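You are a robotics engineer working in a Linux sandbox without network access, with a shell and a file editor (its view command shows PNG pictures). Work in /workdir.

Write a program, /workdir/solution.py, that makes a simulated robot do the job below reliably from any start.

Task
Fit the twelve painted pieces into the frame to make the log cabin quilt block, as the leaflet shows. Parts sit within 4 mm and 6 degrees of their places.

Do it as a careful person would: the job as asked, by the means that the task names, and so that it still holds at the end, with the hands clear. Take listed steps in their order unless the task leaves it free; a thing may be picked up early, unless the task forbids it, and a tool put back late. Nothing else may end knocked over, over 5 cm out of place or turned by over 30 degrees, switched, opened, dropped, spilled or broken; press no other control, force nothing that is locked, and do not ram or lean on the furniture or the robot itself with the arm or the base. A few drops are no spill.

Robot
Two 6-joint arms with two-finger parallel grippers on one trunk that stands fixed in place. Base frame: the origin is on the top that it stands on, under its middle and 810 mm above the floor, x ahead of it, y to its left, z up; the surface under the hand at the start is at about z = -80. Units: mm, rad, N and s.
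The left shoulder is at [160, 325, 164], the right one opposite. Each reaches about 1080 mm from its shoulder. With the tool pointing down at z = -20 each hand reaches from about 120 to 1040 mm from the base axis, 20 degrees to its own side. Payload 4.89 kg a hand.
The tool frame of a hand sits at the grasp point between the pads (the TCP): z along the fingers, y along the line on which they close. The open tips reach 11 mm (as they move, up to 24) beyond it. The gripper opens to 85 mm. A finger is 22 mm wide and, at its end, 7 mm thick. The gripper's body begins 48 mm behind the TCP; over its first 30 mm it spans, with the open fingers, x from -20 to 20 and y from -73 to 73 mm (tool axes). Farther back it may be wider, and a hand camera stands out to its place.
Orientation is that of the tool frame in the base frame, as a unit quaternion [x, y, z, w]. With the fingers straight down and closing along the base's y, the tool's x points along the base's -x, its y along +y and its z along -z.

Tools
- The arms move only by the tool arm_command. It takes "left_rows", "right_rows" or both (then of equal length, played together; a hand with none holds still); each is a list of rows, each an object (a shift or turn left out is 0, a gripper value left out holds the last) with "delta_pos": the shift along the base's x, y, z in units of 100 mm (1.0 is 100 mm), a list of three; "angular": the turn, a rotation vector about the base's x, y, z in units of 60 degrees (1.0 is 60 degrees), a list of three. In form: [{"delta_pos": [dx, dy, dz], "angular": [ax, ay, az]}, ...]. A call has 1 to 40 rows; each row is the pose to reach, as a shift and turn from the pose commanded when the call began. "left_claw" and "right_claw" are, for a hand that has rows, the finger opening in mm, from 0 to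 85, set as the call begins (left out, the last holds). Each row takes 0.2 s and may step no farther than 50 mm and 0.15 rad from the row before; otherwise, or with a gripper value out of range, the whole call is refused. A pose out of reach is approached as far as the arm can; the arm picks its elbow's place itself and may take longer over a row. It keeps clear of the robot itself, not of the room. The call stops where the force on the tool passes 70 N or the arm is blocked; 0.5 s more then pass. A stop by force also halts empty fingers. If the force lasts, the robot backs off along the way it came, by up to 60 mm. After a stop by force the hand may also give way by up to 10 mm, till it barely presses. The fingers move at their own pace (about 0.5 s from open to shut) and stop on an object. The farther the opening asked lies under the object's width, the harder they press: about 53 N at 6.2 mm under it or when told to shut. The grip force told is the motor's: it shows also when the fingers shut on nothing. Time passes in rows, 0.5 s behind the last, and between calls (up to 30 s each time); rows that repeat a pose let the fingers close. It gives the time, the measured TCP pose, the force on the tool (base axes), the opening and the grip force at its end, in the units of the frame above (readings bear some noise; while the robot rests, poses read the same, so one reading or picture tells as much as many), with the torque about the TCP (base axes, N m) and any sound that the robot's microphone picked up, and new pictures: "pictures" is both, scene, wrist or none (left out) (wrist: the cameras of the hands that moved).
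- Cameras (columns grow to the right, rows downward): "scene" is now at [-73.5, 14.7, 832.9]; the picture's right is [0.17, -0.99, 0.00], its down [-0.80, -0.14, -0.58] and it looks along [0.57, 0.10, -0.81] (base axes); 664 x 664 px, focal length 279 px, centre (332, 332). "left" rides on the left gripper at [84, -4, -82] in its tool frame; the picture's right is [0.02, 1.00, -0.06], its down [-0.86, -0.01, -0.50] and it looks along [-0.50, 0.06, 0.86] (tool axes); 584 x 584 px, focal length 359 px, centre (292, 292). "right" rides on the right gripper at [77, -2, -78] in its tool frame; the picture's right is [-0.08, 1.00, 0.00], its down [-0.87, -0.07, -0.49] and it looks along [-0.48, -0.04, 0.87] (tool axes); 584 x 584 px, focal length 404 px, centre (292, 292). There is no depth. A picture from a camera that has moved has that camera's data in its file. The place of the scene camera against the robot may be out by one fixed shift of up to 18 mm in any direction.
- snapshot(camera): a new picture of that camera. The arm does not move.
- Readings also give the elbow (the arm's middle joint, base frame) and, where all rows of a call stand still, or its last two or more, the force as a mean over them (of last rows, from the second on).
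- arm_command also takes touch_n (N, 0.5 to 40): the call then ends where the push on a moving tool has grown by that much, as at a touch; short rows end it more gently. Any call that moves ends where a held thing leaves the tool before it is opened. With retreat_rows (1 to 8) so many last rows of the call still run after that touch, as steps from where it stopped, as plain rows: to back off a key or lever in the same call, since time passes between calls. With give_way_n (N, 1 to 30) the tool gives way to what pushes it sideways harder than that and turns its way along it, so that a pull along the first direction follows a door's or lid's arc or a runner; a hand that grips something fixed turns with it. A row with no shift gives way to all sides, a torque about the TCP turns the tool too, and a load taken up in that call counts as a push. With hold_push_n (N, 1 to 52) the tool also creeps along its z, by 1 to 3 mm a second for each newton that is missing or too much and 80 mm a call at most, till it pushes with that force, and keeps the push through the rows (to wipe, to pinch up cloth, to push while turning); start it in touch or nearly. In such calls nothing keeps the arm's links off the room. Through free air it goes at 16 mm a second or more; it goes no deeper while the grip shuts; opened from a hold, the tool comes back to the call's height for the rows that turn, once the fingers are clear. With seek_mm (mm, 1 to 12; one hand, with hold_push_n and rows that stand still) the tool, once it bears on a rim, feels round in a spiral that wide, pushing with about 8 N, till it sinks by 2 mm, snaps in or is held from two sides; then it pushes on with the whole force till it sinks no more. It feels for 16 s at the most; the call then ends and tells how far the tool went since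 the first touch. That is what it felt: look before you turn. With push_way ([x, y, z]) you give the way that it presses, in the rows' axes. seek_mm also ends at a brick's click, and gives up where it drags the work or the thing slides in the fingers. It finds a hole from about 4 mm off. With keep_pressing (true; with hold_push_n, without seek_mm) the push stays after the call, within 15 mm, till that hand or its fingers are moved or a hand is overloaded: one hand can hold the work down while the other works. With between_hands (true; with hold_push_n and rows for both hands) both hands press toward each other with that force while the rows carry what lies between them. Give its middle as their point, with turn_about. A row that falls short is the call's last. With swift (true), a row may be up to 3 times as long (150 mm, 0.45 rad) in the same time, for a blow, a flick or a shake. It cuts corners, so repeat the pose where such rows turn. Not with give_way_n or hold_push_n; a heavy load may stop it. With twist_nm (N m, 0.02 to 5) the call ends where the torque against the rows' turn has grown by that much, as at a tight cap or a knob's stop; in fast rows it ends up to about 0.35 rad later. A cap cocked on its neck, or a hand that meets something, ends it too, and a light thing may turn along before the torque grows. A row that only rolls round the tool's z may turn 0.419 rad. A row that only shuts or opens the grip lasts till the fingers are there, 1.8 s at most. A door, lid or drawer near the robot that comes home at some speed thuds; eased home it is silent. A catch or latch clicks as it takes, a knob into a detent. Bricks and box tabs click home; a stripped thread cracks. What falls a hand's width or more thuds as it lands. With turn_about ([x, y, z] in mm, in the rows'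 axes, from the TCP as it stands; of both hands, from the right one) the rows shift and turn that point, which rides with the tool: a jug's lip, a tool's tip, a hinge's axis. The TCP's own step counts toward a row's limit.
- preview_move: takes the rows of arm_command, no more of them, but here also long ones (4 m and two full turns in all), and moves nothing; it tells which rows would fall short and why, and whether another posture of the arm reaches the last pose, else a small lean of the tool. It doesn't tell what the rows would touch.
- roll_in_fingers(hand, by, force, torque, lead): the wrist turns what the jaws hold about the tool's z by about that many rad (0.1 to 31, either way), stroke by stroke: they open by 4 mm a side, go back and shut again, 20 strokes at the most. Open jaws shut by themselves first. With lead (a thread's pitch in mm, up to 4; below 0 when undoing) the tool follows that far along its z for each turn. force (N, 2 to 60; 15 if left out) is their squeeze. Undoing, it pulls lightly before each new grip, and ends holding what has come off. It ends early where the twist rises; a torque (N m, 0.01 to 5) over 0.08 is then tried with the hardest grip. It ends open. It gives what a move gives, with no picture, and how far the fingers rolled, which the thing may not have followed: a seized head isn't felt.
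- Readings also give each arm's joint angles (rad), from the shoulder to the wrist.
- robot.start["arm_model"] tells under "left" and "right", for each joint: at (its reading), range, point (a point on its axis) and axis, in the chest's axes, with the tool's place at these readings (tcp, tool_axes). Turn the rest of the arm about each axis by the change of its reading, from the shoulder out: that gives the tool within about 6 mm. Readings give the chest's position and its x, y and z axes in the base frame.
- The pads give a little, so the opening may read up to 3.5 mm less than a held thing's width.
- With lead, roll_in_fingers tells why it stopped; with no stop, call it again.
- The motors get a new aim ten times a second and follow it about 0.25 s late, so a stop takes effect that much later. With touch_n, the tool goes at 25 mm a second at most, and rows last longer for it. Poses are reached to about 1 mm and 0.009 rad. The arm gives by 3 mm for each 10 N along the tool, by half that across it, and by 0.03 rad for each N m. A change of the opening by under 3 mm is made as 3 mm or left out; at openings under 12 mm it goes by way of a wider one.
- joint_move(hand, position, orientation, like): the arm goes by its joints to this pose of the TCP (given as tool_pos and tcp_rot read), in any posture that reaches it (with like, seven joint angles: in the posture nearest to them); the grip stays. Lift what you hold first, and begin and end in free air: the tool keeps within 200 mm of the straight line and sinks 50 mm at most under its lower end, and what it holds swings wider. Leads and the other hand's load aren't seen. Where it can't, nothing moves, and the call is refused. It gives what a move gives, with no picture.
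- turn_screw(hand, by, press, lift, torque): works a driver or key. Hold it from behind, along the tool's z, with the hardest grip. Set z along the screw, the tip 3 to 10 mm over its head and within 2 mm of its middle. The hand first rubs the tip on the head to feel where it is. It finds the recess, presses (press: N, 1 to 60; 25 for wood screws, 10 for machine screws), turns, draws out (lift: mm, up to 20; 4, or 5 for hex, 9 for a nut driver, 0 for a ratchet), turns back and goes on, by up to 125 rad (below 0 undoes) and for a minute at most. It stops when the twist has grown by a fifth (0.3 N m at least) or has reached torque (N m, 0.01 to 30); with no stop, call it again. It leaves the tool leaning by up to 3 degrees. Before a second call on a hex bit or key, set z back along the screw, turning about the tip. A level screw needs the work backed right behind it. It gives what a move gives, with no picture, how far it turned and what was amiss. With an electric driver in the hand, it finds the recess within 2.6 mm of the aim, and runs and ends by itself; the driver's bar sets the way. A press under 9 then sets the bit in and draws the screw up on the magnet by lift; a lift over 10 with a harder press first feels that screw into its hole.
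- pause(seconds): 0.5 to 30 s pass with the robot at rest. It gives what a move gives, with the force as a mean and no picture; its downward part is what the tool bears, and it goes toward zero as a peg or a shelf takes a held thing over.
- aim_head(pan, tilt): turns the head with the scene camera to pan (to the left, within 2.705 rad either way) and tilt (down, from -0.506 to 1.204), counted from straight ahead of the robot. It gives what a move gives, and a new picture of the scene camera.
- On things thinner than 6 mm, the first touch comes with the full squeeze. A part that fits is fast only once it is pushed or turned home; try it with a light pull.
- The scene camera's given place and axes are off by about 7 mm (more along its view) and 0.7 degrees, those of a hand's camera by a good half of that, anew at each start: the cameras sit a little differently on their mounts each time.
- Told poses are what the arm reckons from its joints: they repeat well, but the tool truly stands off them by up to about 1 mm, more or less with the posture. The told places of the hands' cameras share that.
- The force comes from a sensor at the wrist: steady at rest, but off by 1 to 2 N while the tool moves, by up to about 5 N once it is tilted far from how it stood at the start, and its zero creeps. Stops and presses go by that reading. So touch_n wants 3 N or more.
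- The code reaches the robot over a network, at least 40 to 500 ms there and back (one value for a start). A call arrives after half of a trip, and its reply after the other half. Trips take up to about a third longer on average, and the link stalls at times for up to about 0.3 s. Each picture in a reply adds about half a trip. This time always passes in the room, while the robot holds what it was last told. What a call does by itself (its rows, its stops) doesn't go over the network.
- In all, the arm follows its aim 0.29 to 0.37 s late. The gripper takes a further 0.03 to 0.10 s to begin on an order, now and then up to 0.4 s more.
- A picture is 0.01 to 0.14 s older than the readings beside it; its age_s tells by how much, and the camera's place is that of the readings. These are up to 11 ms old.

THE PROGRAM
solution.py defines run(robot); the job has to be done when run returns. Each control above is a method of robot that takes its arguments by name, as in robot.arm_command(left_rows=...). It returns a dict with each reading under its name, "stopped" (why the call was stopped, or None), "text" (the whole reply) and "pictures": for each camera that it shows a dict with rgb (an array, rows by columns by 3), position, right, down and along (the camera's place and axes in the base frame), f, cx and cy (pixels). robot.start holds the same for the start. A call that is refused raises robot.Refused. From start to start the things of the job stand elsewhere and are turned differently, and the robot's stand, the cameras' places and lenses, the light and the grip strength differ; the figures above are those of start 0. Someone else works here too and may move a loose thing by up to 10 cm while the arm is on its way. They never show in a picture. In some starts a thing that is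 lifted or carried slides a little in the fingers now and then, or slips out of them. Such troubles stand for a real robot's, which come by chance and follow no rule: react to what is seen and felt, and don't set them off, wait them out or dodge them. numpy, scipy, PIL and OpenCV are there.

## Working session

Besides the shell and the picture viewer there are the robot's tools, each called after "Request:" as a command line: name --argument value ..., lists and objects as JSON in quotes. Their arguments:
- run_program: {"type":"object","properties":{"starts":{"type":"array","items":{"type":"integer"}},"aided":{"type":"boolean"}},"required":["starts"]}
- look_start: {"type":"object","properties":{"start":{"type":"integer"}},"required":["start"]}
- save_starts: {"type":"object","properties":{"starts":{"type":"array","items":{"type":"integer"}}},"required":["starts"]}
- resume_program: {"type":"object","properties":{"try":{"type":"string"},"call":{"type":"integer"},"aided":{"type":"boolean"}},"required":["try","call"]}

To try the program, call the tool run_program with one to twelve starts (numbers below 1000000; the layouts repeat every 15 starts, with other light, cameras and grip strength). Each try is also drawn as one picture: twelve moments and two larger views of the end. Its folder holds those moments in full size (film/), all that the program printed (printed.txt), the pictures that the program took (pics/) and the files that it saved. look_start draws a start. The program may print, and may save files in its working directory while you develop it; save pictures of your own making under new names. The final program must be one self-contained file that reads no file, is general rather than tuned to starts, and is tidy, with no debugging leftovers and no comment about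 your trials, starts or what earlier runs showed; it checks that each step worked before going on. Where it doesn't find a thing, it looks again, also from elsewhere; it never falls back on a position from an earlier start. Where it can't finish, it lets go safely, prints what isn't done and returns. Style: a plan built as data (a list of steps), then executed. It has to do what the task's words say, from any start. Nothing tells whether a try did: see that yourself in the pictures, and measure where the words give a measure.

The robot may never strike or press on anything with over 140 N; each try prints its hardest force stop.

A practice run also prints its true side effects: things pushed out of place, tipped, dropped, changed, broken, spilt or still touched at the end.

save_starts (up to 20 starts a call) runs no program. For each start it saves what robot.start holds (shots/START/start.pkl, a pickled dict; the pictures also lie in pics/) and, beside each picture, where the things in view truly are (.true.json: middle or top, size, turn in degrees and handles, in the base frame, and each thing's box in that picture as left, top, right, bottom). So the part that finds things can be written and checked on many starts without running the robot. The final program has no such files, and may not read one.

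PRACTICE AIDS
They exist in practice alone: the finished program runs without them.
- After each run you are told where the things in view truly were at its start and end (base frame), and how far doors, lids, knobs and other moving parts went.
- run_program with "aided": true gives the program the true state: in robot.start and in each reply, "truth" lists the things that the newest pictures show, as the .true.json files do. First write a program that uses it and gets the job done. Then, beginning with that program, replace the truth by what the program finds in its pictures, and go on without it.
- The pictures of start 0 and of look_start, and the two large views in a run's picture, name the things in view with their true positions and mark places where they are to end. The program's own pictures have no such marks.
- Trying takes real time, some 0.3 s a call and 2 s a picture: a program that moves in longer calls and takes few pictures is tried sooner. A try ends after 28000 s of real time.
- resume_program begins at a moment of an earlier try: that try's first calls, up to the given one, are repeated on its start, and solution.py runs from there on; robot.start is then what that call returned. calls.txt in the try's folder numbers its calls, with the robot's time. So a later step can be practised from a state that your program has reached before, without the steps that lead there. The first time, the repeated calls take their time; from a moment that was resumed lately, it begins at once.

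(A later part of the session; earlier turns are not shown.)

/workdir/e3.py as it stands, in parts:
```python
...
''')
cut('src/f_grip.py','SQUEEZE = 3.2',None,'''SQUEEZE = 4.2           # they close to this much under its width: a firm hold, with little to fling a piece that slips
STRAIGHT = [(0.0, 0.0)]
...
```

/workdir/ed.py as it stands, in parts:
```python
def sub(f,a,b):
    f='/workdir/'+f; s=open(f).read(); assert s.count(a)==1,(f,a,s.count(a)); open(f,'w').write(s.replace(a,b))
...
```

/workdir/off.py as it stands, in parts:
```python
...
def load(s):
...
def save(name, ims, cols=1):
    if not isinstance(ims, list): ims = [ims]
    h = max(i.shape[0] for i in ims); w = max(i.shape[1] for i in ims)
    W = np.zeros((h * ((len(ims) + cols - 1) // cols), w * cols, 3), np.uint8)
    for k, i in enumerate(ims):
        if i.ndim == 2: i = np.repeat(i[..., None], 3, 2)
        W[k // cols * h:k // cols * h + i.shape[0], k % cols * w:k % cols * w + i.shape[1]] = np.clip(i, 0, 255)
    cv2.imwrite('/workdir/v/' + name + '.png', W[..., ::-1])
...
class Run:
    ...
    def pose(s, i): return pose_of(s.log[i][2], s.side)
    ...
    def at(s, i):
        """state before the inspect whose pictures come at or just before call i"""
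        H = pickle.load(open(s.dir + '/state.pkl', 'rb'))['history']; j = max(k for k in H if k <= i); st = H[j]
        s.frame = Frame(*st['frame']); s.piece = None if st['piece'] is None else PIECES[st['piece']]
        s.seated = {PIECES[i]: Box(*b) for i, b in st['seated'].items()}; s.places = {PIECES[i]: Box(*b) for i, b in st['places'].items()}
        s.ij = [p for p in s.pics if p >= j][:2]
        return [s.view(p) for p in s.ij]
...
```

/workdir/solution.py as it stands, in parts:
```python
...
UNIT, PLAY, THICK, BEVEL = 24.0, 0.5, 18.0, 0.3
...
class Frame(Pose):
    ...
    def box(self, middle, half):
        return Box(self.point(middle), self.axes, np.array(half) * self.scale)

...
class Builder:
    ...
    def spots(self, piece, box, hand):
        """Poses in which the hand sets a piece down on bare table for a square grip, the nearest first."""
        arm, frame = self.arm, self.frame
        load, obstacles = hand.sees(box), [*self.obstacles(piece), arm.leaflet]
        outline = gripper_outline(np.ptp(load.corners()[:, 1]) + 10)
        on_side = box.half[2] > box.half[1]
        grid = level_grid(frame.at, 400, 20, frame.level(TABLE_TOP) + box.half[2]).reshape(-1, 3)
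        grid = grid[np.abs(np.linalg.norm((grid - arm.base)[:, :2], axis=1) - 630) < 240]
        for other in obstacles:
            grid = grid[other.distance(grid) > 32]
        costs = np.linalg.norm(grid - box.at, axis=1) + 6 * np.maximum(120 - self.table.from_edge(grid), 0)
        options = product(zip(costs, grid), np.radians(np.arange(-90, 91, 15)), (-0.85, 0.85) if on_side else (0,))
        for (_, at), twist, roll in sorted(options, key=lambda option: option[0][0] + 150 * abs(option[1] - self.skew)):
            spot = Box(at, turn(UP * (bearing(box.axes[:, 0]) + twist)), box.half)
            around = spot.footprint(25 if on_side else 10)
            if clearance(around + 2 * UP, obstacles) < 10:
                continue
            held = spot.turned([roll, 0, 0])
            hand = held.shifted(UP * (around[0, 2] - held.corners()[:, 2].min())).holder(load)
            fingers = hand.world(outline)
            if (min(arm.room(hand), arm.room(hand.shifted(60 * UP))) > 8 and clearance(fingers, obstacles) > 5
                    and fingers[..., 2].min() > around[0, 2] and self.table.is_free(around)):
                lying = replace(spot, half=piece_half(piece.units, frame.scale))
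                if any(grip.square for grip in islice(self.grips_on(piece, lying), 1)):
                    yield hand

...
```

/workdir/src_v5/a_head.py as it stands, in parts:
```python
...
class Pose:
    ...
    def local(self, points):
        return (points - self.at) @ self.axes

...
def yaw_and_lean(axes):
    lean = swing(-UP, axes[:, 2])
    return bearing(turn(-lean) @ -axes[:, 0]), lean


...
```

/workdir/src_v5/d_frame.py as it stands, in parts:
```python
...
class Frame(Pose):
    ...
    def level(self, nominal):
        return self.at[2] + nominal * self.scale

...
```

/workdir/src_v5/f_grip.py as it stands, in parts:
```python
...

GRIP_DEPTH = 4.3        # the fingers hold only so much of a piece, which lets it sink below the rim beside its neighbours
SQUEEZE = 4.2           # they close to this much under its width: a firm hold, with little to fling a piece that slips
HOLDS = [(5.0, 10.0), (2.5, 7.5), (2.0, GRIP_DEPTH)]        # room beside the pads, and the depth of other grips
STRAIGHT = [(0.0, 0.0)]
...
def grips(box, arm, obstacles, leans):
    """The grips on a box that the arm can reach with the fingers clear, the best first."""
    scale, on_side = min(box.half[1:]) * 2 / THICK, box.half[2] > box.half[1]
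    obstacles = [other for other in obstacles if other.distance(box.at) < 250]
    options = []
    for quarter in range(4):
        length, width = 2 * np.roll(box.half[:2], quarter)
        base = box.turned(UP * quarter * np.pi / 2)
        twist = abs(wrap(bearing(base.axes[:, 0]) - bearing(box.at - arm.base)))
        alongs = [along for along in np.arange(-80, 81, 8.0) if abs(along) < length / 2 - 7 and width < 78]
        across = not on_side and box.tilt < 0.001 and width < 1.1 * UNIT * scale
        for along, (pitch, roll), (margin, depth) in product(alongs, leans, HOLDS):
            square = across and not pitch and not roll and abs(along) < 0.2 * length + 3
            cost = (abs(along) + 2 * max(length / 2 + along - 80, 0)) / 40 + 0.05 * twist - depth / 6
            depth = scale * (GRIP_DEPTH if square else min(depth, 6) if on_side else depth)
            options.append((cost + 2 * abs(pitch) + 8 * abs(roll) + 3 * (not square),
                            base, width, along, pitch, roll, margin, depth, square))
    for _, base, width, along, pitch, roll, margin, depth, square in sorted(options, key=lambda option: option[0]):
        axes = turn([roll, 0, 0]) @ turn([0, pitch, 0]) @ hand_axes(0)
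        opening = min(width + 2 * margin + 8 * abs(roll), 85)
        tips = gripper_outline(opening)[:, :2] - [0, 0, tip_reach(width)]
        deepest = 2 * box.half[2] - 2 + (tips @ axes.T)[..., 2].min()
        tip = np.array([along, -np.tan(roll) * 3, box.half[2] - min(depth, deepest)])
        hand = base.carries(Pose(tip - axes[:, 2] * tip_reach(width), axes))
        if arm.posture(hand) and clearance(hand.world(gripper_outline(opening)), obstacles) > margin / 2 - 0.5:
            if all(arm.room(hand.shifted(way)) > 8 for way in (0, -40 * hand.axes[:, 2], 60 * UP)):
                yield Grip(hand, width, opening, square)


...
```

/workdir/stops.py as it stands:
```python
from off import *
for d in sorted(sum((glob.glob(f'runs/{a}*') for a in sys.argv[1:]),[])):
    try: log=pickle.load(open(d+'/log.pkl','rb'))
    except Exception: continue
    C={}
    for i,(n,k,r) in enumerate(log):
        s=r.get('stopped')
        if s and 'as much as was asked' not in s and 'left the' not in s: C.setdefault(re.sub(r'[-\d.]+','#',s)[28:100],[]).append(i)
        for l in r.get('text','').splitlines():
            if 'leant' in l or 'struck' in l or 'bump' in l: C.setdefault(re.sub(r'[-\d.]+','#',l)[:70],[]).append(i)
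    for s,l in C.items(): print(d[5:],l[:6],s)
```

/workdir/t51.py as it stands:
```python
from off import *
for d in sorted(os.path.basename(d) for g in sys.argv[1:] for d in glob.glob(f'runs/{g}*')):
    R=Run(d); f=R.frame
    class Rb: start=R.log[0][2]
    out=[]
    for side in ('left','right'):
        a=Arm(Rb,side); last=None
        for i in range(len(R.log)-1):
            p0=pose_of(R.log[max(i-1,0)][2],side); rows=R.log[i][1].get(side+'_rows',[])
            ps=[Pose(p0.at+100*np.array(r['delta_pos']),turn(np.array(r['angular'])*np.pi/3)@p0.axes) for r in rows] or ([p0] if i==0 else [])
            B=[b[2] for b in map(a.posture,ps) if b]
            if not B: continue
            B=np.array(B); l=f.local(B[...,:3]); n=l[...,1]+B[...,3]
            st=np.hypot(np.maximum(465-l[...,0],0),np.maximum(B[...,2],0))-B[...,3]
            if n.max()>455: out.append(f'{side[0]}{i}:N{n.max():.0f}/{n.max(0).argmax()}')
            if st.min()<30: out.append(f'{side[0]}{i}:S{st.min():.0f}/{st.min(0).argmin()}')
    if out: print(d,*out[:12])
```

Request:
run_program --starts '[56,57,58,59,60,61,62,63,64,65,67,68]' --aided true

```text
start 56: the program ran to its end; ended at 835 s after 283 calls; force stops 0; side effects: none; picture: runs/026_start56/film.png
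truly, at the start (base frame, mm): painted square middle [704.0, -420.0, -62.0], turned -168.0 degrees; painted strip middle [498.0, -300.0, -62.0], turned -37.0 degrees; painted strip middle [752.0, -90.0, -62.0], turned 126.0 degrees; painted strip middle [555.0, -301.0, -62.0], turned -91.0 degrees; painted strip middle [1114.0, -293.0, -62.0], turned 42.0 degrees; painted strip middle [1052.0, -108.0, -62.0], turned -135.0 degrees; painted strip middle [485.0, -83.0, -62.0], turned -174.0 degrees; painted strip middle [940.0, -422.0, -62.0], turned 156.0 degrees; painted strip middle [915.0, -75.0, -62.0], turned 165.0 degrees; painted strip middle [486.0, -173.0, -62.0], turned 173.0 degrees; painted strip middle [432.0, -409.0, -62.0], turned 150.0 degrees; painted strip middle [1020.0, -222.0, -62.0], turned 179.0 degrees; block leaflet middle [824.0, -579.0, 62.0], turned 176.0 degrees
truly, at the end (base frame, mm): painted square middle [728.0, -236.0, -48.0], turned 178.0 degrees; painted strip middle [741.0, -212.0, -48.0], turned -2.0 degrees; painted strip middle [777.0, -225.0, -48.0], turned 88.0 degrees; painted strip middle [751.0, -261.0, -48.0], turned 178.0 degrees; painted strip middle [703.0, -235.0, -48.0], turned 88.0 degrees; painted strip middle [741.0, -187.0, -48.0], turned 178.0 degrees; painted strip middle [801.0, -226.0, -48.0], turned 88.0 degrees; painted strip middle [750.0, -285.0, -48.0], turned 178.0 degrees; painted strip middle [678.0, -234.0, -48.0], turned 88.0 degrees; painted strip middle [742.0, -162.0, -48.0], turned 178.0 degrees; painted strip middle [825.0, -226.0, -48.0], turned 88.0 degrees; painted strip middle [750.0, -309.0, -48.0], turned 178.0 degrees; block frame middle [752.0, -250.0, -53.0], turned 178.0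 degrees; block leaflet middle [824.0, -579.0, 62.0], turned 176.0 degrees
[39] Fitting the white strip: it slipped out of the fingers.
[117] Fitting the short cream strip: it slipped out of the fingers.
[282] The block is complete.

start 57: the program ran to its end; ended at 733 s after 239 calls; force stops 0; side effects: none; picture: runs/026_start57/film.png
truly, at the start (base frame, mm): painted square middle [589.0, -407.0, -63.0], turned -25.0 degrees; painted strip middle [516.0, -485.0, -63.0], turned 178.0 degrees; painted strip middle [862.0, -182.0, -63.0], turned -170.0 degrees; painted strip middle [618.0, -304.0, -61.0], turned 92.0 degrees; painted strip middle [787.0, -184.0, -63.0], turned 70.0 degrees; painted strip middle [1050.0, -478.0, -63.0], turned -80.0 degrees; painted strip middle [541.0, -204.0, -63.0], turned -172.0 degrees; painted strip middle [945.0, -497.0, -63.0], turned -153.0 degrees; painted strip middle [933.0, -265.0, -63.0], turned -110.0 degrees; painted strip middle [509.0, -271.0, -63.0], turned 174.0 degrees; painted strip middle [399.0, -382.0, -63.0], turned 125.0 degrees; painted strip middle [1073.0, -266.0, -63.0], turned 166.0 degrees; block leaflet middle [637.0, -650.0, 53.0], turned 177.0 degrees; block frame middle [746.0, -357.0, -54.0], turned 176.0 degrees
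truly, at the end (base frame, mm): painted square middle [722.0, -342.0, -50.0], turned -4.0 degrees; painted strip middle [736.0, -318.0, -50.0], turned 176.0 degrees; painted strip middle [772.0, -333.0, -50.0], turned -94.0 degrees; painted strip middle [745.0, -368.0, -50.0], turned 176.0 degrees; painted strip middle [697.0, -339.0, -50.0], turned 86.0 degrees; painted strip middle [737.0, -293.0, -50.0], turned 175.0 degrees; painted strip middle [796.0, -334.0, -50.0], turned 86.0 degrees; painted strip middle [742.0, -392.0, -50.0], turned 176.0 degrees; painted strip middle [672.0, -337.0, -50.0], turned -94.0 degrees; painted strip middle [739.0, -268.0, -50.0], turned 176.0 degrees; painted strip middle [821.0, -335.0, -50.0], turned 86.0 degrees; painted strip middle [741.0, -416.0, -50.0], turned 176.0 degrees; block frame middle [746.0, -356.0, -54.0], turned 176.0 degrees; block leaflet middle [637.0, -650.0, 53.0], turned 177.0 degrees
[53] Fitting the short light blue strip: it slipped out of the fingers.
[238] The block is complete.

start 58: the program ran to its end; ended at 671 s after 221 calls; force stops 0; side effects: none; picture: runs/026_start58/film.png
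truly, at the start (base frame, mm): painted square middle [459.0, -250.0, -66.0], turned 147.0 degrees; painted strip middle [667.0, -408.0, -66.0], turned 88.0 degrees; painted strip middle [664.0, -78.0, -66.0], turned 61.0 degrees; painted strip middle [329.0, -90.0, -66.0], turned -11.0 degrees; painted strip middle [895.0, -428.0, -66.0], turned 166.0 degrees; painted strip middle [793.0, -325.0, -66.0], turned 178.0 degrees; painted strip middle [422.0, -117.0, -66.0], turned -116.0 degrees; painted strip middle [776.0, -389.0, -66.0], turned 177.0 degrees; painted strip middle [830.0, -99.0, -66.0], turned 18.0 degrees; painted strip middle [300.0, -166.0, -66.0], turned 172.0 degrees; painted strip middle [375.0, -370.0, -66.0], turned -169.0 degrees; painted strip middle [845.0, -206.0, -66.0], turned -180.0 degrees; block leaflet middle [533.0, -552.0, 67.0], turned 180.0 degrees; block frame middle [617.0, -238.0, -58.0], turned 179.0 degrees
truly, at the end (base frame, mm): painted square middle [593.0, -224.0, -53.0], turned 178.0 degrees; painted strip middle [605.0, -201.0, -53.0], turned 178.0 degrees; painted strip middle [640.0, -214.0, -53.0], turned 88.0 degrees; painted strip middle [615.0, -248.0, -53.0], turned -2.0 degrees; painted strip middle [569.0, -223.0, -53.0], turned -92.0 degrees; painted strip middle [606.0, -178.0, -53.0], turned 178.0 degrees; painted strip middle [663.0, -214.0, -53.0], turned -92.0 degrees; painted strip middle [614.0, -271.0, -53.0], turned 178.0 degrees; painted strip middle [546.0, -222.0, -53.0], turned 88.0 degrees; painted strip middle [606.0, -154.0, -53.0], turned 179.0 degrees; painted strip middle [686.0, -214.0, -53.0], turned -91.0 degrees; painted strip middle [614.0, -294.0, -53.0], turned 178.0 degrees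; block frame middle [616.0, -237.0, -58.0], turned 179.0 degrees; block leaflet middle [533.0, -552.0, 67.0], turned 180.0 degrees
[140] Fitting the long blue strip: it slipped out of the fingers.
[220] The block is complete.

start 59: the program ran to its end; ended at 760 s after 251 calls; force stops 0; side effects: none; picture: runs/026_start59/film.png
truly, at the start (base frame, mm): painted square middle [482.0, 463.0, -70.0], turned 17.0 degrees; painted strip middle [694.0, 230.0, -70.0], turned -67.0 degrees; painted strip middle [802.0, 710.0, -70.0], turned -151.0 degrees; painted strip middle [567.0, 216.0, -70.0], turned -149.0 degrees; painted strip middle [967.0, 674.0, -70.0], turned 40.0 degrees; painted strip middle [889.0, 589.0, -70.0], turned -132.0 degrees; painted strip middle [559.0, 542.0, -70.0], turned -95.0 degrees; painted strip middle [1008.0, 553.0, -70.0], turned -126.0 degrees; painted strip middle [880.0, 685.0, -70.0], turned 46.0 degrees; painted strip middle [416.0, 332.0, -70.0], turned -143.0 degrees; painted strip middle [577.0, 384.0, -70.0], turned -44.0 degrees; painted strip middle [890.0, 406.0, -70.0], turned 52.0 degrees
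truly, at the end (base frame, mm): painted square middle [723.0, 479.0, -57.0], turned 44.0 degrees; painted strip middle [715.0, 504.0, -57.0], turned 44.0 degrees; painted strip middle [749.0, 521.0, -57.0], turned 134.0 degrees; painted strip middle [756.0, 478.0, -57.0], turned -136.0 degrees; painted strip middle [705.0, 463.0, -57.0], turned -46.0 degrees; painted strip middle [698.0, 522.0, -57.0], turned -137.0 degrees; painted strip middle [765.0, 537.0, -57.0], turned -46.0 degrees; painted strip middle [772.0, 461.0, -57.0], turned -136.0 degrees; painted strip middle [687.0, 446.0, -57.0], turned -46.0 degrees; painted strip middle [680.0, 539.0, -57.0], turned -136.0 degrees; painted strip middle [782.0, 554.0, -57.0], turned -46.0 degrees; painted strip middle [789.0, 444.0, -57.0], turned 44.0 degrees; block frame middle [749.0, 486.0, -62.0], turned -136.0 degrees; block leaflet middle [1028.0, 287.0, 64.0], turned -132.0 degrees
[40] Fitting the white strip: it slipped out of the fingers.
[101] Fitting the short cream strip: it slipped out of the fingers.
[170] Fitting the long blue strip: it slipped out of the fingers.
[250] The block is complete.

start 60: the program ran to its end; ended at 668 s after 227 calls; force stops 0; side effects: none; picture: runs/026_start60/film.png
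truly, at the start (base frame, mm): painted square middle [850.0, 310.0, -72.0], turned -171.0 degrees; painted strip middle [566.0, 354.0, -72.0], turned 147.0 degrees; painted strip middle [968.0, 408.0, -72.0], turned -87.0 degrees; painted strip middle [413.0, 277.0, -72.0], turned -167.0 degrees; painted strip middle [996.0, 737.0, -72.0], turned 41.0 degrees; painted strip middle [1027.0, 660.0, -72.0], turned 76.0 degrees; painted strip middle [492.0, 439.0, -72.0], turned -130.0 degrees; painted strip middle [961.0, 498.0, -72.0], turned -138.0 degrees; painted strip middle [850.0, 667.0, -72.0], turned -42.0 degrees; painted strip middle [590.0, 542.0, -72.0], turned -139.0 degrees; painted strip middle [679.0, 187.0, -72.0], turned 75.0 degrees; painted strip middle [912.0, 554.0, -72.0], turned -153.0 degrees; block frame middle [745.0, 429.0, -64.0], turned -139.0 degrees; block leaflet middle [921.0, 146.0, 52.0], turned -130.0 degrees
truly, at the end (base frame, mm): painted square middle [720.0, 424.0, -59.0], turned -139.0 degrees; painted strip middle [714.0, 448.0, -59.0], turned -139.0 degrees; painted strip middle [746.0, 461.0, -59.0], turned -49.0 degrees; painted strip middle [751.0, 421.0, -59.0], turned -139.0 degrees; painted strip middle [702.0, 409.0, -59.0], turned 131.0 degrees; painted strip middle [699.0, 464.0, -59.0], turned 40.0 degrees; painted strip middle [762.0, 475.0, -59.0], turned -49.0 degrees; painted strip middle [764.0, 404.0, -59.0], turned -139.0 degrees; painted strip middle [685.0, 395.0, -59.0], turned -49.0 degrees; painted strip middle [684.0, 482.0, -59.0], turned -139.0 degrees; painted strip middle [779.0, 490.0, -59.0], turned 131.0 degrees; painted strip middle [779.0, 388.0, -59.0], turned -139.0 degrees; block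 frame middle [744.0, 429.0, -64.0], turned -139.0 degrees; block leaflet middle [921.0, 146.0, 52.0], turned -130.0 degrees
[65] Fitting the long light blue strip: it isn't where it was.
[226] The block is complete.

start 61: the program ran to its end; ended at 687 s after 234 calls; force stops 0; side effects: none; picture: runs/026_start61/film.png
truly, at the start (base frame, mm): painted square middle [502.0, 268.0, -70.0], turned -83.0 degrees; painted strip middle [692.0, 238.0, -70.0], turned 120.0 degrees; painted strip middle [1071.0, 528.0, -70.0], turned 45.0 degrees; painted strip middle [603.0, 183.0, -70.0], turned -119.0 degrees; painted strip middle [865.0, 582.0, -70.0], turned 92.0 degrees; painted strip middle [608.0, 553.0, -70.0], turned 63.0 degrees; painted strip middle [514.0, 450.0, -70.0], turned -13.0 degrees; painted strip middle [1003.0, 557.0, -70.0], turned -156.0 degrees; painted strip middle [832.0, 755.0, -70.0], turned 37.0 degrees; painted strip middle [533.0, 372.0, -70.0], turned -139.0 degrees; painted strip middle [607.0, 311.0, -70.0], turned -140.0 degrees; painted strip middle [967.0, 667.0, -70.0], turned 77.0 degrees; block frame middle [757.0, 466.0, -61.0], turned -139.0 degrees
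truly, at the end (base frame, mm): painted square middle [731.0, 460.0, -57.0], turned -49.0 degrees; painted strip middle [724.0, 485.0, -57.0], turned -139.0 degrees; painted strip middle [758.0, 499.0, -57.0], turned 131.0 degrees; painted strip middle [763.0, 458.0, -57.0], turned -139.0 degrees; painted strip middle [712.0, 445.0, -57.0], turned 131.0 degrees; painted strip middle [708.0, 503.0, -57.0], turned 41.0 degrees; painted strip middle [775.0, 515.0, -57.0], turned -49.0 degrees; painted strip middle [778.0, 440.0, -57.0], turned -139.0 degrees; painted strip middle [694.0, 429.0, -57.0], turned -49.0 degrees; painted strip middle [692.0, 521.0, -57.0], turned -139.0 degrees; painted strip middle [793.0, 531.0, -57.0], turned -49.0 degrees; painted strip middle [794.0, 423.0, -57.0], turned 41.0 degrees; block frame middle [756.0, 466.0, -61.0], turned -139.0 degrees; block leaflet middle [991.0, 223.0, 61.0], turned -146.0 degrees
[233] The block is complete.

start 62: the program ran to its end; ended at 688 s after 229 calls; force stops 0; side effects: none; picture: runs/026_start62/film.png
truly, at the start (base frame, mm): painted square middle [709.0, -387.0, -68.0], turned -25.0 degrees; painted strip middle [382.0, -383.0, -68.0], turned 140.0 degrees; painted strip middle [939.0, -332.0, -68.0], turned 132.0 degrees; painted strip middle [403.0, -206.0, -68.0], turned -163.0 degrees; painted strip middle [841.0, -81.0, -68.0], turned -18.0 degrees; painted strip middle [1034.0, -372.0, -68.0], turned -115.0 degrees; painted strip middle [428.0, -81.0, -68.0], turned 32.0 degrees; painted strip middle [888.0, -265.0, -68.0], turned -175.0 degrees; painted strip middle [1044.0, -69.0, -68.0], turned -1.0 degrees; painted strip middle [389.0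, -148.0, -68.0], turned -178.0 degrees; painted strip middle [486.0, -337.0, -68.0], turned 72.0 degrees; painted strip middle [978.0, -178.0, -68.0], turned 168.0 degrees; block leaflet middle [603.0, -559.0, 57.0], turned -167.0 degrees; block frame middle [667.0, -231.0, -59.0], turned -178.0 degrees
truly, at the end (base frame, mm): painted square middle [640.0, -217.0, -54.0], turned 2.0 degrees; painted strip middle [652.0, -191.0, -54.0], turned -178.0 degrees; painted strip middle [690.0, -203.0, -54.0], turned 92.0 degrees; painted strip middle [666.0, -241.0, -54.0], turned -178.0 degrees; painted strip middle [614.0, -217.0, -54.0], turned -88.0 degrees; painted strip middle [651.0, -166.0, -54.0], turned -179.0 degrees; painted strip middle [715.0, -201.0, -54.0], turned 92.0 degrees; painted strip middle [666.0, -266.0, -54.0], turned -178.0 degrees; painted strip middle [588.0, -218.0, -54.0], turned 92.0 degrees; painted strip middle [649.0, -139.0, -54.0], turned -178.0 degrees; painted strip middle [740.0, -200.0, -54.0], turned 92.0 degrees; painted strip middle [668.0, -292.0, -54.0], turned -178.0 degrees; block frame middle [666.0, -230.0, -59.0], turned -178.0 degrees; block leaflet middle [603.0, -559.0, 57.0], turned -167.0 degrees
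[228] The block is complete.

start 63: the program ran to its end; ended at 802 s after 255 calls; force stops 0; side effects: none; picture: runs/026_start63/film.png
truly, at the start (base frame, mm): painted square middle [603.0, -252.0, -66.0], turned 87.0 degrees; painted strip middle [543.0, -401.0, -66.0], turned -164.0 degrees; painted strip middle [902.0, -192.0, -66.0], turned -112.0 degrees; painted strip middle [526.0, -253.0, -66.0], turned 178.0 degrees; painted strip middle [969.0, -284.0, -66.0], turned 167.0 degrees; painted strip middle [966.0, -449.0, -66.0], turned -55.0 degrees; painted strip middle [538.0, -117.0, -66.0], turned -12.0 degrees; painted strip middle [1019.0, -352.0, -66.0], turned 174.0 degrees; painted strip middle [846.0, -95.0, -66.0], turned 11.0 degrees; painted strip middle [454.0, -209.0, -66.0], turned 4.0 degrees; painted strip middle [553.0, -329.0, -66.0], turned -151.0 degrees; painted strip middle [1025.0, -177.0, -66.0], turned 153.0 degrees; block leaflet middle [675.0, -580.0, 61.0], turned -169.0 degrees
truly, at the end (base frame, mm): painted square middle [726.0, -255.0, -54.0], turned 91.0 degrees; painted strip middle [737.0, -233.0, -54.0], turned -179.0 degrees; painted strip middle [770.0, -243.0, -54.0], turned -89.0 degrees; painted strip middle [748.0, -276.0, -54.0], turned -179.0 degrees; painted strip middle [703.0, -255.0, -54.0], turned 91.0 degrees; painted strip middle [736.0, -210.0, -54.0], turned 0.0 degrees; painted strip middle [792.0, -242.0, -54.0], turned -89.0 degrees; painted strip middle [748.0, -298.0, -54.0], turned -179.0 degrees; painted strip middle [681.0, -255.0, -54.0], turned -89.0 degrees; painted strip middle [735.0, -187.0, -54.0], turned 1.0 degrees; painted strip middle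 [814.0, -242.0, -54.0], turned -89.0 degrees; painted strip middle [749.0, -320.0, -54.0], turned 1.0 degrees; block frame middle [748.0, -266.0, -58.0], turned -179.0 degrees; block leaflet middle [675.0, -580.0, 61.0], turned -169.0 degrees
[58] Fitting the short light blue strip: the fingers didn't close on it.
[164] Fitting the long blue strip: the fingers didn't close on it.
[254] The block is complete.

start 64: the program ran to its end; ended at 639 s after 216 calls; force stops 0; side effects: none; picture: runs/026_start64/film.png
truly, at the start (base frame, mm): painted square middle [578.0, -357.0, -65.0], turned 25.0 degrees; painted strip middle [441.0, -390.0, -65.0], turned -148.0 degrees; painted strip middle [899.0, -176.0, -65.0], turned 93.0 degrees; painted strip middle [687.0, -123.0, -65.0], turned 22.0 degrees; painted strip middle [1053.0, -189.0, -65.0], turned 173.0 degrees; painted strip middle [977.0, -346.0, -65.0], turned -3.0 degrees; painted strip middle [448.0, -131.0, -65.0], turned -5.0 degrees; painted strip middle [983.0, -399.0, -65.0], turned 163.0 degrees; painted strip middle [878.0, -290.0, -65.0], turned -105.0 degrees; painted strip middle [493.0, -231.0, -65.0], turned -148.0 degrees; painted strip middle [363.0, -300.0, -65.0], turned -80.0 degrees; painted strip middle [1005.0, -267.0, -65.0], turned -174.0 degrees; block frame middle [735.0, -295.0, -56.0], turned 177.0 degrees; block leaflet middle [801.0, -588.0, 70.0], turned -170.0 degrees
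truly, at the end (base frame, mm): painted square middle [712.0, -281.0, -52.0], turned -3.0 degrees; painted strip middle [724.0, -258.0, -52.0], turned 177.0 degrees; painted strip middle [759.0, -272.0, -52.0], turned 87.0 degrees; painted strip middle [733.0, -305.0, -52.0], turned -3.0 degrees; painted strip middle [688.0, -279.0, -52.0], turned -93.0 degrees; painted strip middle [725.0, -235.0, -52.0], turned -3.0 degrees; painted strip middle [782.0, -272.0, -52.0], turned -93.0 degrees; painted strip middle [732.0, -328.0, -52.0], turned 177.0 degrees; painted strip middle [664.0, -278.0, -52.0], turned -93.0 degrees; painted strip middle [726.0, -210.0, -52.0], turned 177.0 degrees; painted strip middle [805.0, -273.0, -52.0], turned -93.0 degrees; painted strip middle [731.0, -352.0, -52.0], turned 177.0 degrees; block frame middle [734.0, -295.0, -56.0], turned 177.0 degrees; block leaflet middle [801.0, -588.0, 70.0], turned -170.0 degrees
[215] The block is complete.

start 65: the program ran to its end; ended at 688 s after 211 calls; force stops 0; side effects: none; picture: runs/026_start65/film.png
truly, at the start (base frame, mm): painted square middle [618.0, -107.0, -66.0], turned 114.0 degrees; painted strip middle [598.0, -178.0, -66.0], turned -21.0 degrees; painted strip middle [707.0, -85.0, -66.0], turned -132.0 degrees; painted strip middle [420.0, -198.0, -66.0], turned 171.0 degrees; painted strip middle [964.0, -343.0, -66.0], turned 37.0 degrees; painted strip middle [848.0, -454.0, -66.0], turned 178.0 degrees; painted strip middle [491.0, -322.0, -66.0], turned -171.0 degrees; painted strip middle [967.0, -409.0, -66.0], turned 178.0 degrees; painted strip middle [1021.0, -218.0, -66.0], turned -140.0 degrees; painted strip middle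 [463.0, -124.0, -66.0], turned 18.0 degrees; painted strip middle [578.0, -260.0, -66.0], turned -172.0 degrees; painted strip middle [952.0, -180.0, -66.0], turned -95.0 degrees; block leaflet middle [674.0, -592.0, 50.0], turned 178.0 degrees; block frame middle [782.0, -276.0, -58.0], turned 175.0 degrees
truly, at the end (base frame, mm): painted square middle [757.0, -260.0, -53.0], turned 85.0 degrees; painted strip middle [772.0, -236.0, -53.0], turned -5.0 degrees; painted strip middle [808.0, -252.0, -53.0], turned -95.0 degrees; painted strip middle [779.0, -287.0, -53.0], turned 175.0 degrees; painted strip middle [732.0, -257.0, -53.0], turned 85.0 degrees; painted strip middle [774.0, -211.0, -53.0], turned 174.0 degrees; painted strip middle [833.0, -254.0, -53.0], turned -95.0 degrees; painted strip middle [777.0, -312.0, -53.0], turned 175.0 degrees; painted strip middle [706.0, -255.0, -53.0], turned -95.0 degrees; painted strip middle [776.0, -185.0, -53.0], turned -5.0 degrees; painted strip middle [858.0, -256.0, -53.0], turned -95.0 degrees; painted strip middle [775.0, -337.0, -53.0], turned 175.0 degrees; block frame middle [781.0, -276.0, -58.0], turned 175.0 degrees; block leaflet middle [674.0, -592.0, 50.0], turned 178.0 degrees
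[93] Fitting the long cream strip: it isn't where it was.
[210] The block is complete.

start 67: the program ran to its end; ended at 656 s after 227 calls; force stops 0; side effects: none; picture: runs/026_start67/film.png
truly, at the start (base frame, mm): painted square middle [760.0, -115.0, -65.0], turned -48.0 degrees; painted strip middle [466.0, -273.0, -65.0], turned 146.0 degrees; painted strip middle [943.0, -326.0, -65.0], turned 33.0 degrees; painted strip middle [486.0, -400.0, -65.0], turned -55.0 degrees; painted strip middle [921.0, -223.0, -65.0], turned -90.0 degrees; painted strip middle [980.0, -574.0, -65.0], turned 21.0 degrees; painted strip middle [541.0, -119.0, -65.0], turned 19.0 degrees; painted strip middle [984.0, -392.0, -65.0], turned 179.0 degrees; painted strip middle [1013.0, -178.0, -65.0], turned -178.0 degrees; painted strip middle [595.0, -237.0, -65.0], turned 122.0 degrees; painted strip middle [553.0, -330.0, -65.0], turned -180.0 degrees; painted strip middle [1086.0, -313.0, -65.0], turned 154.0 degrees; block leaflet middle [681.0, -613.0, 49.0], turned 164.0 degrees
truly, at the end (base frame, mm): painted square middle [760.0, -281.0, -52.0], turned -92.0 degrees; painted strip middle [773.0, -258.0, -52.0], turned 178.0 degrees; painted strip middle [809.0, -271.0, -52.0], turned 88.0 degrees; painted strip middle [783.0, -306.0, -52.0], turned -2.0 degrees; painted strip middle [735.0, -280.0, -52.0], turned -92.0 degrees; painted strip middle [773.0, -233.0, -52.0], turned -3.0 degrees; painted strip middle [833.0, -272.0, -52.0], turned 88.0 degrees; painted strip middle [782.0, -330.0, -52.0], turned 178.0 degrees; painted strip middle [711.0, -279.0, -52.0], turned -92.0 degrees; painted strip middle [774.0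, -208.0, -52.0], turned 178.0 degrees; painted strip middle [857.0, -272.0, -52.0], turned -92.0 degrees; painted strip middle [781.0, -355.0, -52.0], turned -2.0 degrees; block frame middle [784.0, -295.0, -56.0], turned 178.0 degrees; block leaflet middle [681.0, -613.0, 49.0], turned 164.0 degrees
[226] The block is complete.

start 68: the program ran to its end; ended at 784 s after 268 calls; force stops 0; side effects: none; picture: runs/026_start68/film.png
truly, at the start (base frame, mm): painted square middle [605.0, -273.0, -67.0], turned 23.0 degrees; painted strip middle [569.0, -515.0, -67.0], turned -33.0 degrees; painted strip middle [906.0, -193.0, -67.0], turned -161.0 degrees; painted strip middle [389.0, -344.0, -67.0], turned -94.0 degrees; painted strip middle [935.0, -569.0, -67.0], turned -57.0 degrees; painted strip middle [1067.0, -285.0, -67.0], turned 4.0 degrees; painted strip middle [743.0, -182.0, -67.0], turned 154.0 degrees; painted strip middle [976.0, -473.0, -67.0], turned 175.0 degrees; painted strip middle [972.0, -234.0, -67.0], turned 100.0 degrees; painted strip middle [542.0, -202.0, -67.0], turned -160.0 degrees; painted strip middle [548.0, -400.0, -67.0], turned -173.0 degrees; painted strip middle [1051.0, -364.0, -67.0], turned 177.0 degrees; block leaflet middle [646.0, -673.0, 54.0], turned -176.0 degrees; block frame middle [773.0, -363.0, -59.0], turned 178.0 degrees
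truly, at the end (base frame, mm): painted square middle [750.0, -349.0, -54.0], turned -2.0 degrees; painted strip middle [762.0, -327.0, -54.0], turned -2.0 degrees; painted strip middle [797.0, -339.0, -54.0], turned -92.0 degrees; painted strip middle [772.0, -373.0, -54.0], turned 178.0 degrees; painted strip middle [726.0, -348.0, -54.0], turned -92.0 degrees; painted strip middle [762.0, -303.0, -54.0], turned -2.0 degrees; painted strip middle [820.0, -339.0, -54.0], turned 88.0 degrees; painted strip middle [771.0, -396.0, -54.0], turned 178.0 degrees; painted strip middle [702.0, -347.0, -54.0], turned 88.0 degrees; painted strip middle [763.0, -279.0, -54.0], turned 178.0 degrees; painted strip middle [843.0, -340.0, -54.0], turned -92.0 degrees; painted strip middle [771.0, -420.0, -54.0], turned 178.0 degrees; block frame middle [773.0, -363.0, -59.0], turned 178.0 degrees; block leaflet middle [646.0, -673.0, 54.0], turned -176.0 degrees
[50] Fitting the short light blue strip: it isn't where it was.
[59] Fitting the short light blue strip: it slipped out of the fingers.
[106] Fitting the short cream strip: it slipped out of the fingers.
[267] The block is complete.
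```

```bash
cd /workdir && grep RESULT runs/026*/debug.txt | cut -c10-200; python3 stops.py 026; python3 t51.py 026
```

```text
start56/debug.txt:[283] ** RESULT 12 mm [0.2 0.2 0.5 1.  0.7 0.7 1.  1.6 1.3 0.9 1.6 1.6] deg 0.5 tilts [0] cpu 122 t 834.7
start57/debug.txt:[239] ** RESULT 12 mm [1.1 1.  1.1 0.8 1.1 1.5 1.5 1.8 1.5 1.2 1.4 1.4] deg 1.0 tilts [0] cpu 92 t 732.8
start58/debug.txt:[221] ** RESULT 12 mm [0.4 0.6 0.9 0.8 0.4 1.1 0.7 1.1 0.5 0.6 1.1 0.9] deg 0.5 tilts [0] cpu 127 t 670.6
start59/debug.txt:[251] ** RESULT 12 mm [0.7 1.2 0.4 0.7 0.5 0.6 1.6 1.1 0.5 1.2 1.8 0.9] deg 0.8 tilts [0, 180] cpu 114 t 759.4
start60/debug.txt:[227] ** RESULT 12 mm [0.8 0.9 0.8 0.9 0.9 1.2 1.5 1.7 0.9 0.6 1.1 1.2] deg 0.8 tilts [0] cpu 88 t 667.5
start61/debug.txt:[234] ** RESULT 12 mm [0.6 0.7 1.1 1.  1.1 0.7 1.1 1.4 1.3 1.  0.8 1.1] deg 0.3 tilts [0] cpu 113 t 686.9
start62/debug.txt:[229] ** RESULT 12 mm [0.6 0.5 1.3 0.6 0.8 1.  1.2 1.6 1.3 1.4 1.7 0.4] deg 1.0 tilts [0] cpu 83 t 687.8
start63/debug.txt:[255] ** RESULT 12 mm [0.8 1.1 1.2 1.5 1.4 1.2 1.6 1.9 1.1 1.9 1.9 1.6] deg 0.9 tilts [0] cpu 107 t 801.7
start64/debug.txt:[216] ** RESULT 12 mm [0.5 0.4 0.5 1.2 1.  0.7 0.9 1.5 1.  1.2 1.4 1.1] deg 0.3 tilts [0] cpu 83 t 638.7
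start65/debug.txt:[211] ** RESULT 12 mm [0.5 0.3 0.7 1.4 1.1 0.4 0.8 1.3 1.4 1.1 1.  1.2] deg 1.0 tilts [0, 180] cpu 93 t 686.8
start67/debug.txt:[227] ** RESULT 12 mm [0.6 0.6 0.5 1.1 1.  1.1 0.9 1.5 0.9 1.1 1.4 1.3] deg 1.1 tilts [0] cpu 94 t 655.9
start68/debug.txt:[268] ** RESULT 12 mm [0.5 1.  0.3 0.8 0.7 1.  0.9 1.4 1.1 0.6 1.2 0.6] deg 0.3 tilts [0, 180] cpu 93 t 783.5
026_start59 l206:S25/39 l207:S26/39 l208:S28/39
026_start64 r175:S24/43 r176:S24/43 r177:S25/43
026_start65 r66:S22/39 r67:S20/39 r68:S23/39
026_start68 r79:S30/43 r80:S10/43 r81:S10/43 r82:S11/43
```

```bash
cd /workdir && cat > t53.py <<'E'
from off import *
A=[]
for d in sorted(os.path.basename(d) for g in sys.argv[1:] for d in glob.glob(f'runs/{g}*')):
    R=Run(d); f=R.frame; s=R.side
    for i in range(20,len(R.log)-2):
        k=R.log[i][1]
        if s+'_claw' in k and 10<k[s+'_claw']<22 and 'touch_n' in R.log[i-1][1] and R.log[i-1][2][s+'_width']>k[s+'_claw']:
            p0,p1=R.pose(i-1),R.pose(i); r=R.log[i][2]; lean=np.linalg.norm(yaw_and_lean(p0.axes)[1])
            depth=f.level(5)-(p0.at[2]-23.7)
            if lean>.05 or not 2<depth<5.5: continue
            nx=R.log[i+1][2]; kept=nx[s+'_finger_force']>8
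            A.append((int(d[9:]),i,f.scale,depth,p1.at[2]-p0.at[2],r[s+'_contact_force'][2],r[s+'_width']-23.5*f.scale,r[s+'_finger_force'],kept,p0.local(p1.at)[1]))
A=np.array(A,float); np.save('/tmp/A.npy',A)
print(len(A)); print(A[(A[:,4]>.6)|(A[:,7]<20)].round(2))
for lo,hi in ((2,3.6),(3.6,3.9),(3.9,4.2),(4.2,4.5),(4.5,6)):
    m=(A[:,3]>lo)&(A[:,3]<=hi); print(lo,hi,m.sum(),'rise',np.percentile(A[m,4],[50,90]).round(2),'w',np.percentile(A[m,6],[10,50]).round(2),'lost',(1-A[m,8]).mean().round(3))
E
python3 t53.py 019 020 021 026
```

```text
506
[[ 30.   187.     0.93 ...  13.7    0.     0.06]
 [ 31.    24.     0.98 ...  17.8    1.    -0.09]
 [ 31.    39.     0.98 ...  17.3    1.     0.09]
 ...
 [ 60.    75.     0.93 ...  32.2    1.     0.16]
 [ 63.    58.     0.93 ...   0.1    0.    -0.77]
 [ 63.   164.     0.93 ...   1.1    0.     0.11]]
2 3.6 29 rise [0.1 2.2] w [-1.97 -0.01] lost 0.207
3.6 3.9 77 rise [0.1 0.2] w [-0.23 -0.02] lost 0.078
3.9 4.2 156 rise [0.1 0.2] w [-0.21  0.  ] lost 0.064
4.2 4.5 145 rise [0.1 0.3] w [-0.21  0.04] lost 0.09
4.5 6 99 rise [0.1 0.3] w [-0.21  0.03] lost 0.121
```

```bash
cd /workdir && python3 - <<'E'
import numpy as np
np.set_printoptions(precision=2,suppress=True,linewidth=150,threshold=9999)
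A=np.load('/tmp/A.npy'); print('start call scale depth rise Fz dw force kept dy'); B=A[(A[:,4]>.6)|(A[:,3]<3.45)|((A[:,3]<3.6)&(A[:,8]==0))]; print(B)
print(np.percentile(A[:,7],[0,1,5,25,50,75,100]))
E
```

```text
start call scale depth rise Fz dw force kept dy
[[ 30.    91.     0.93   3.37   0.1    0.1   -0.01  34.9    1.    -0.08]
 [ 30.   187.     0.93   3.37   2.     4.4   -1.41  13.7    0.     0.06]
 [ 32.   209.     1.06   4.88   0.6    0.3    0.23  27.4    1.    -0.7 ]
 [ 33.    84.     0.93   3.59   0.3    2.3    0.25  18.2    0.     0.02]
 [ 40.   206.     0.93   3.52   2.     5.    -1.57  17.8    0.    -0.13]
 [ 45.   248.     0.93   3.23   0.1    0.5   -0.01  18.4    1.    -0.09]
 [ 48.    58.     0.93   3.6    3.6    5.1   -5.48   0.5    0.    -1.16]
 [ 51.    52.     0.93   4.37   0.8    0.3   -0.16  16.8    1.     0.09]
 [ 55.    52.     0.93   3.33  -0.2   -0.3    0.23  31.6    1.    -0.01]
 [ 55.   186.     0.93   3.43   0.1    0.1    0.23  31.9    1.     0.1 ]
 [ 60.    38.     0.93   3.32   0.     0.4   -0.23  32.1    1.     0.  ]
 [ 60.    75.     0.93   4.12   0.7    0.    -0.23  32.2    1.     0.16]
 [ 60.   212.     0.93   2.92  -0.5    1.6   -0.23  31.5    1.    -0.35]
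 [ 63.    58.     0.93   3.46   3.6    5.4   -3.97   0.1    0.    -0.77]
 [ 63.   164.     0.93   3.56   3.     4.    -3.57   1.1    0.     0.11]]
[ 0.1  16.8  17.42 19.02 26.5  32.   47.6 ]
```

```bash
cd /workdir && python3 - <<'E'
from ed import *
f='src/f_grip.py'
sub(f,'''GRIP_DEPTH = 4.3        # the fingers hold only so much of a piece, which lets it sink below the rim beside its neighbours
SQUEEZE = 4.2           # they close to this much under its width: a firm hold, with little to fling a piece that slips
''','''GRIP_DEPTH = 4.4    # the fingers hold only so much of a piece, which lets it sink below the rim beside its neighbours
SIDE_DEPTH = 5.6    # and so much of one on its side, which leaves them room to tip it over
SQUEEZE = 4.2       # they close to this much under its width: a firm hold, with little to fling a piece that slips
''')
sub(f,'''    scale, on_side = min(box.half[1:]) * 2 / THICK, box.half[2] > box.half[1]
''','''    on_side = box.half[2] > box.half[1]
''')
sub(f,'and width < 1.1 * UNIT * scale','and width < 1.1 * length')
sub(f,'depth = scale * (GRIP_DEPTH if square else min(depth, 6) if on_side else depth)','depth = GRIP_DEPTH if square else min(depth, SIDE_DEPTH) if on_side else depth')
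E
./mk.sh final; awk 'length>120{print FILENAME":"FNR": "length}' src/*.py; python3 -m pyflakes solution.py 2>&1 | head; python3 - <<'E'
import ast,re,collections
s=open('/workdir/solution.py').read(); t=ast.parse(s)
names=[n.name for n in ast.walk(t) if isinstance(n,(ast.FunctionDef,ast.ClassDef))]+[x.id for n in t.body if isinstance(n,ast.Assign) for g in n.targets for x in ast.walk(g) if isinstance(x,ast.Name)]+[a.asname or a.name for n in t.body if isinstance(n,(ast.Import,ast.ImportFrom)) for a in n.names]
print('unused',[n for n in names if len(re.findall(r'\b'+n+r'\b',s))<2])
for f in ast.walk(t):
    if isinstance(f,ast.FunctionDef):
        st={x.id for x in ast.walk(f) if isinstance(x,ast.Name) and isinstance(x.ctx,ast.Store)}|{a.arg for a in f.args.args}; ld={x.id for x in ast.walk(f) if isinstance(x,ast.Name) and isinstance(x.ctx,ast.Load)}
        if st-ld-{'_','self'}: print(f.name,st-ld-{'_','self'})
E
grep -n "half\[2\] [<>] .*half\[1\]" src/*.py
```

```text
1604 solution.py
src/a_head.py:197: 121
src/d_frame.py:4: 121
src/e_things.py:160: 123
src/g_job.py:228: 128
src/g_job.py:231: 123
src/g_job.py:299: 121
src/g_job.py:304: 121
src/g_job.py:309: 121
src/g_job.py:374: 149
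src/g_job.py:387: 122
src/g_job.py:418: 160
src/g_job.py:464: 121
python3.13: No module named pyflakes
unused ['run']
src/e_things.py:328:    level = box.half[2] < box.half[1] and abs(up) < 1 and box.tilt < 0.01
src/e_things.py:336:    return box.half[2] < box.half[1] and low and (np.abs(shift) < [10, 11, 6]).all() and angle < 0.35
src/f_grip.py:25:    on_side = box.half[2] > box.half[1]
src/g_job.py:250:        on_side = box.half[2] > box.half[1]
```

```bash
cd /workdir && ls && wc -l src/*.py && cat mk.sh && awk 'length>120{print FILENAME":"FNR": "length}' src/*.py
```

```text
collect.py
dbg.sh
dev_tail.py
e1.py
e2.py
e3.py
ed.py
fits.pkl
layouts.pkl
lib0.py
mk.sh
mont.py
off.py
pics
plotl.py
pv.py
reg.py
reg2.py
runs
shots
solution.py
src
src_v1
src_v2
src_v3
src_v4
src_v5
start0
stops.py
summ.py
syn.py
syn2.py
t1.py
t10.py
t11.py
t12.py
t13.py
t14.py
t15.py
t16.py
t17.py
t18.py
t19.py
t2.py
t20.py
t21.py
t22.py
t23.py
t3.py
t30.py
t31.py
t32.py
t33.py
t34.py
t35.py
t36.py
t37.py
t38.py
t39.py
t4.py
t40.py
t41.py
t5.py
t50.py
t51.py
t52.py
t53.py
t6.py
t7.py
t8.py
t9.py
truth.py
v
  197 src/a_head.py
  162 src/b_arm.py
  161 src/c_view.py
  172 src/d_frame.py
  349 src/e_things.py
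   63 src/f_grip.py
  498 src/g_job.py
 1602 total
#!/bin/bash
cd /workdir; for f in src/*.py; do cat $f; echo; echo; done | head -n -2 > solution.py
if [ "$1" = final ]; then sed -i '/^ *DEBUG(/d' solution.py; else cat dev_tail.py >> solution.py; fi
python3 -c "import solution" && wc -l solution.py
src/a_head.py:197: 121
src/d_frame.py:4: 121
src/e_things.py:160: 123
src/g_job.py:228: 128
src/g_job.py:231: 123
src/g_job.py:299: 121
src/g_job.py:304: 121
src/g_job.py:309: 121
src/g_job.py:374: 149
src/g_job.py:387: 122
src/g_job.py:418: 160
src/g_job.py:464: 121
```

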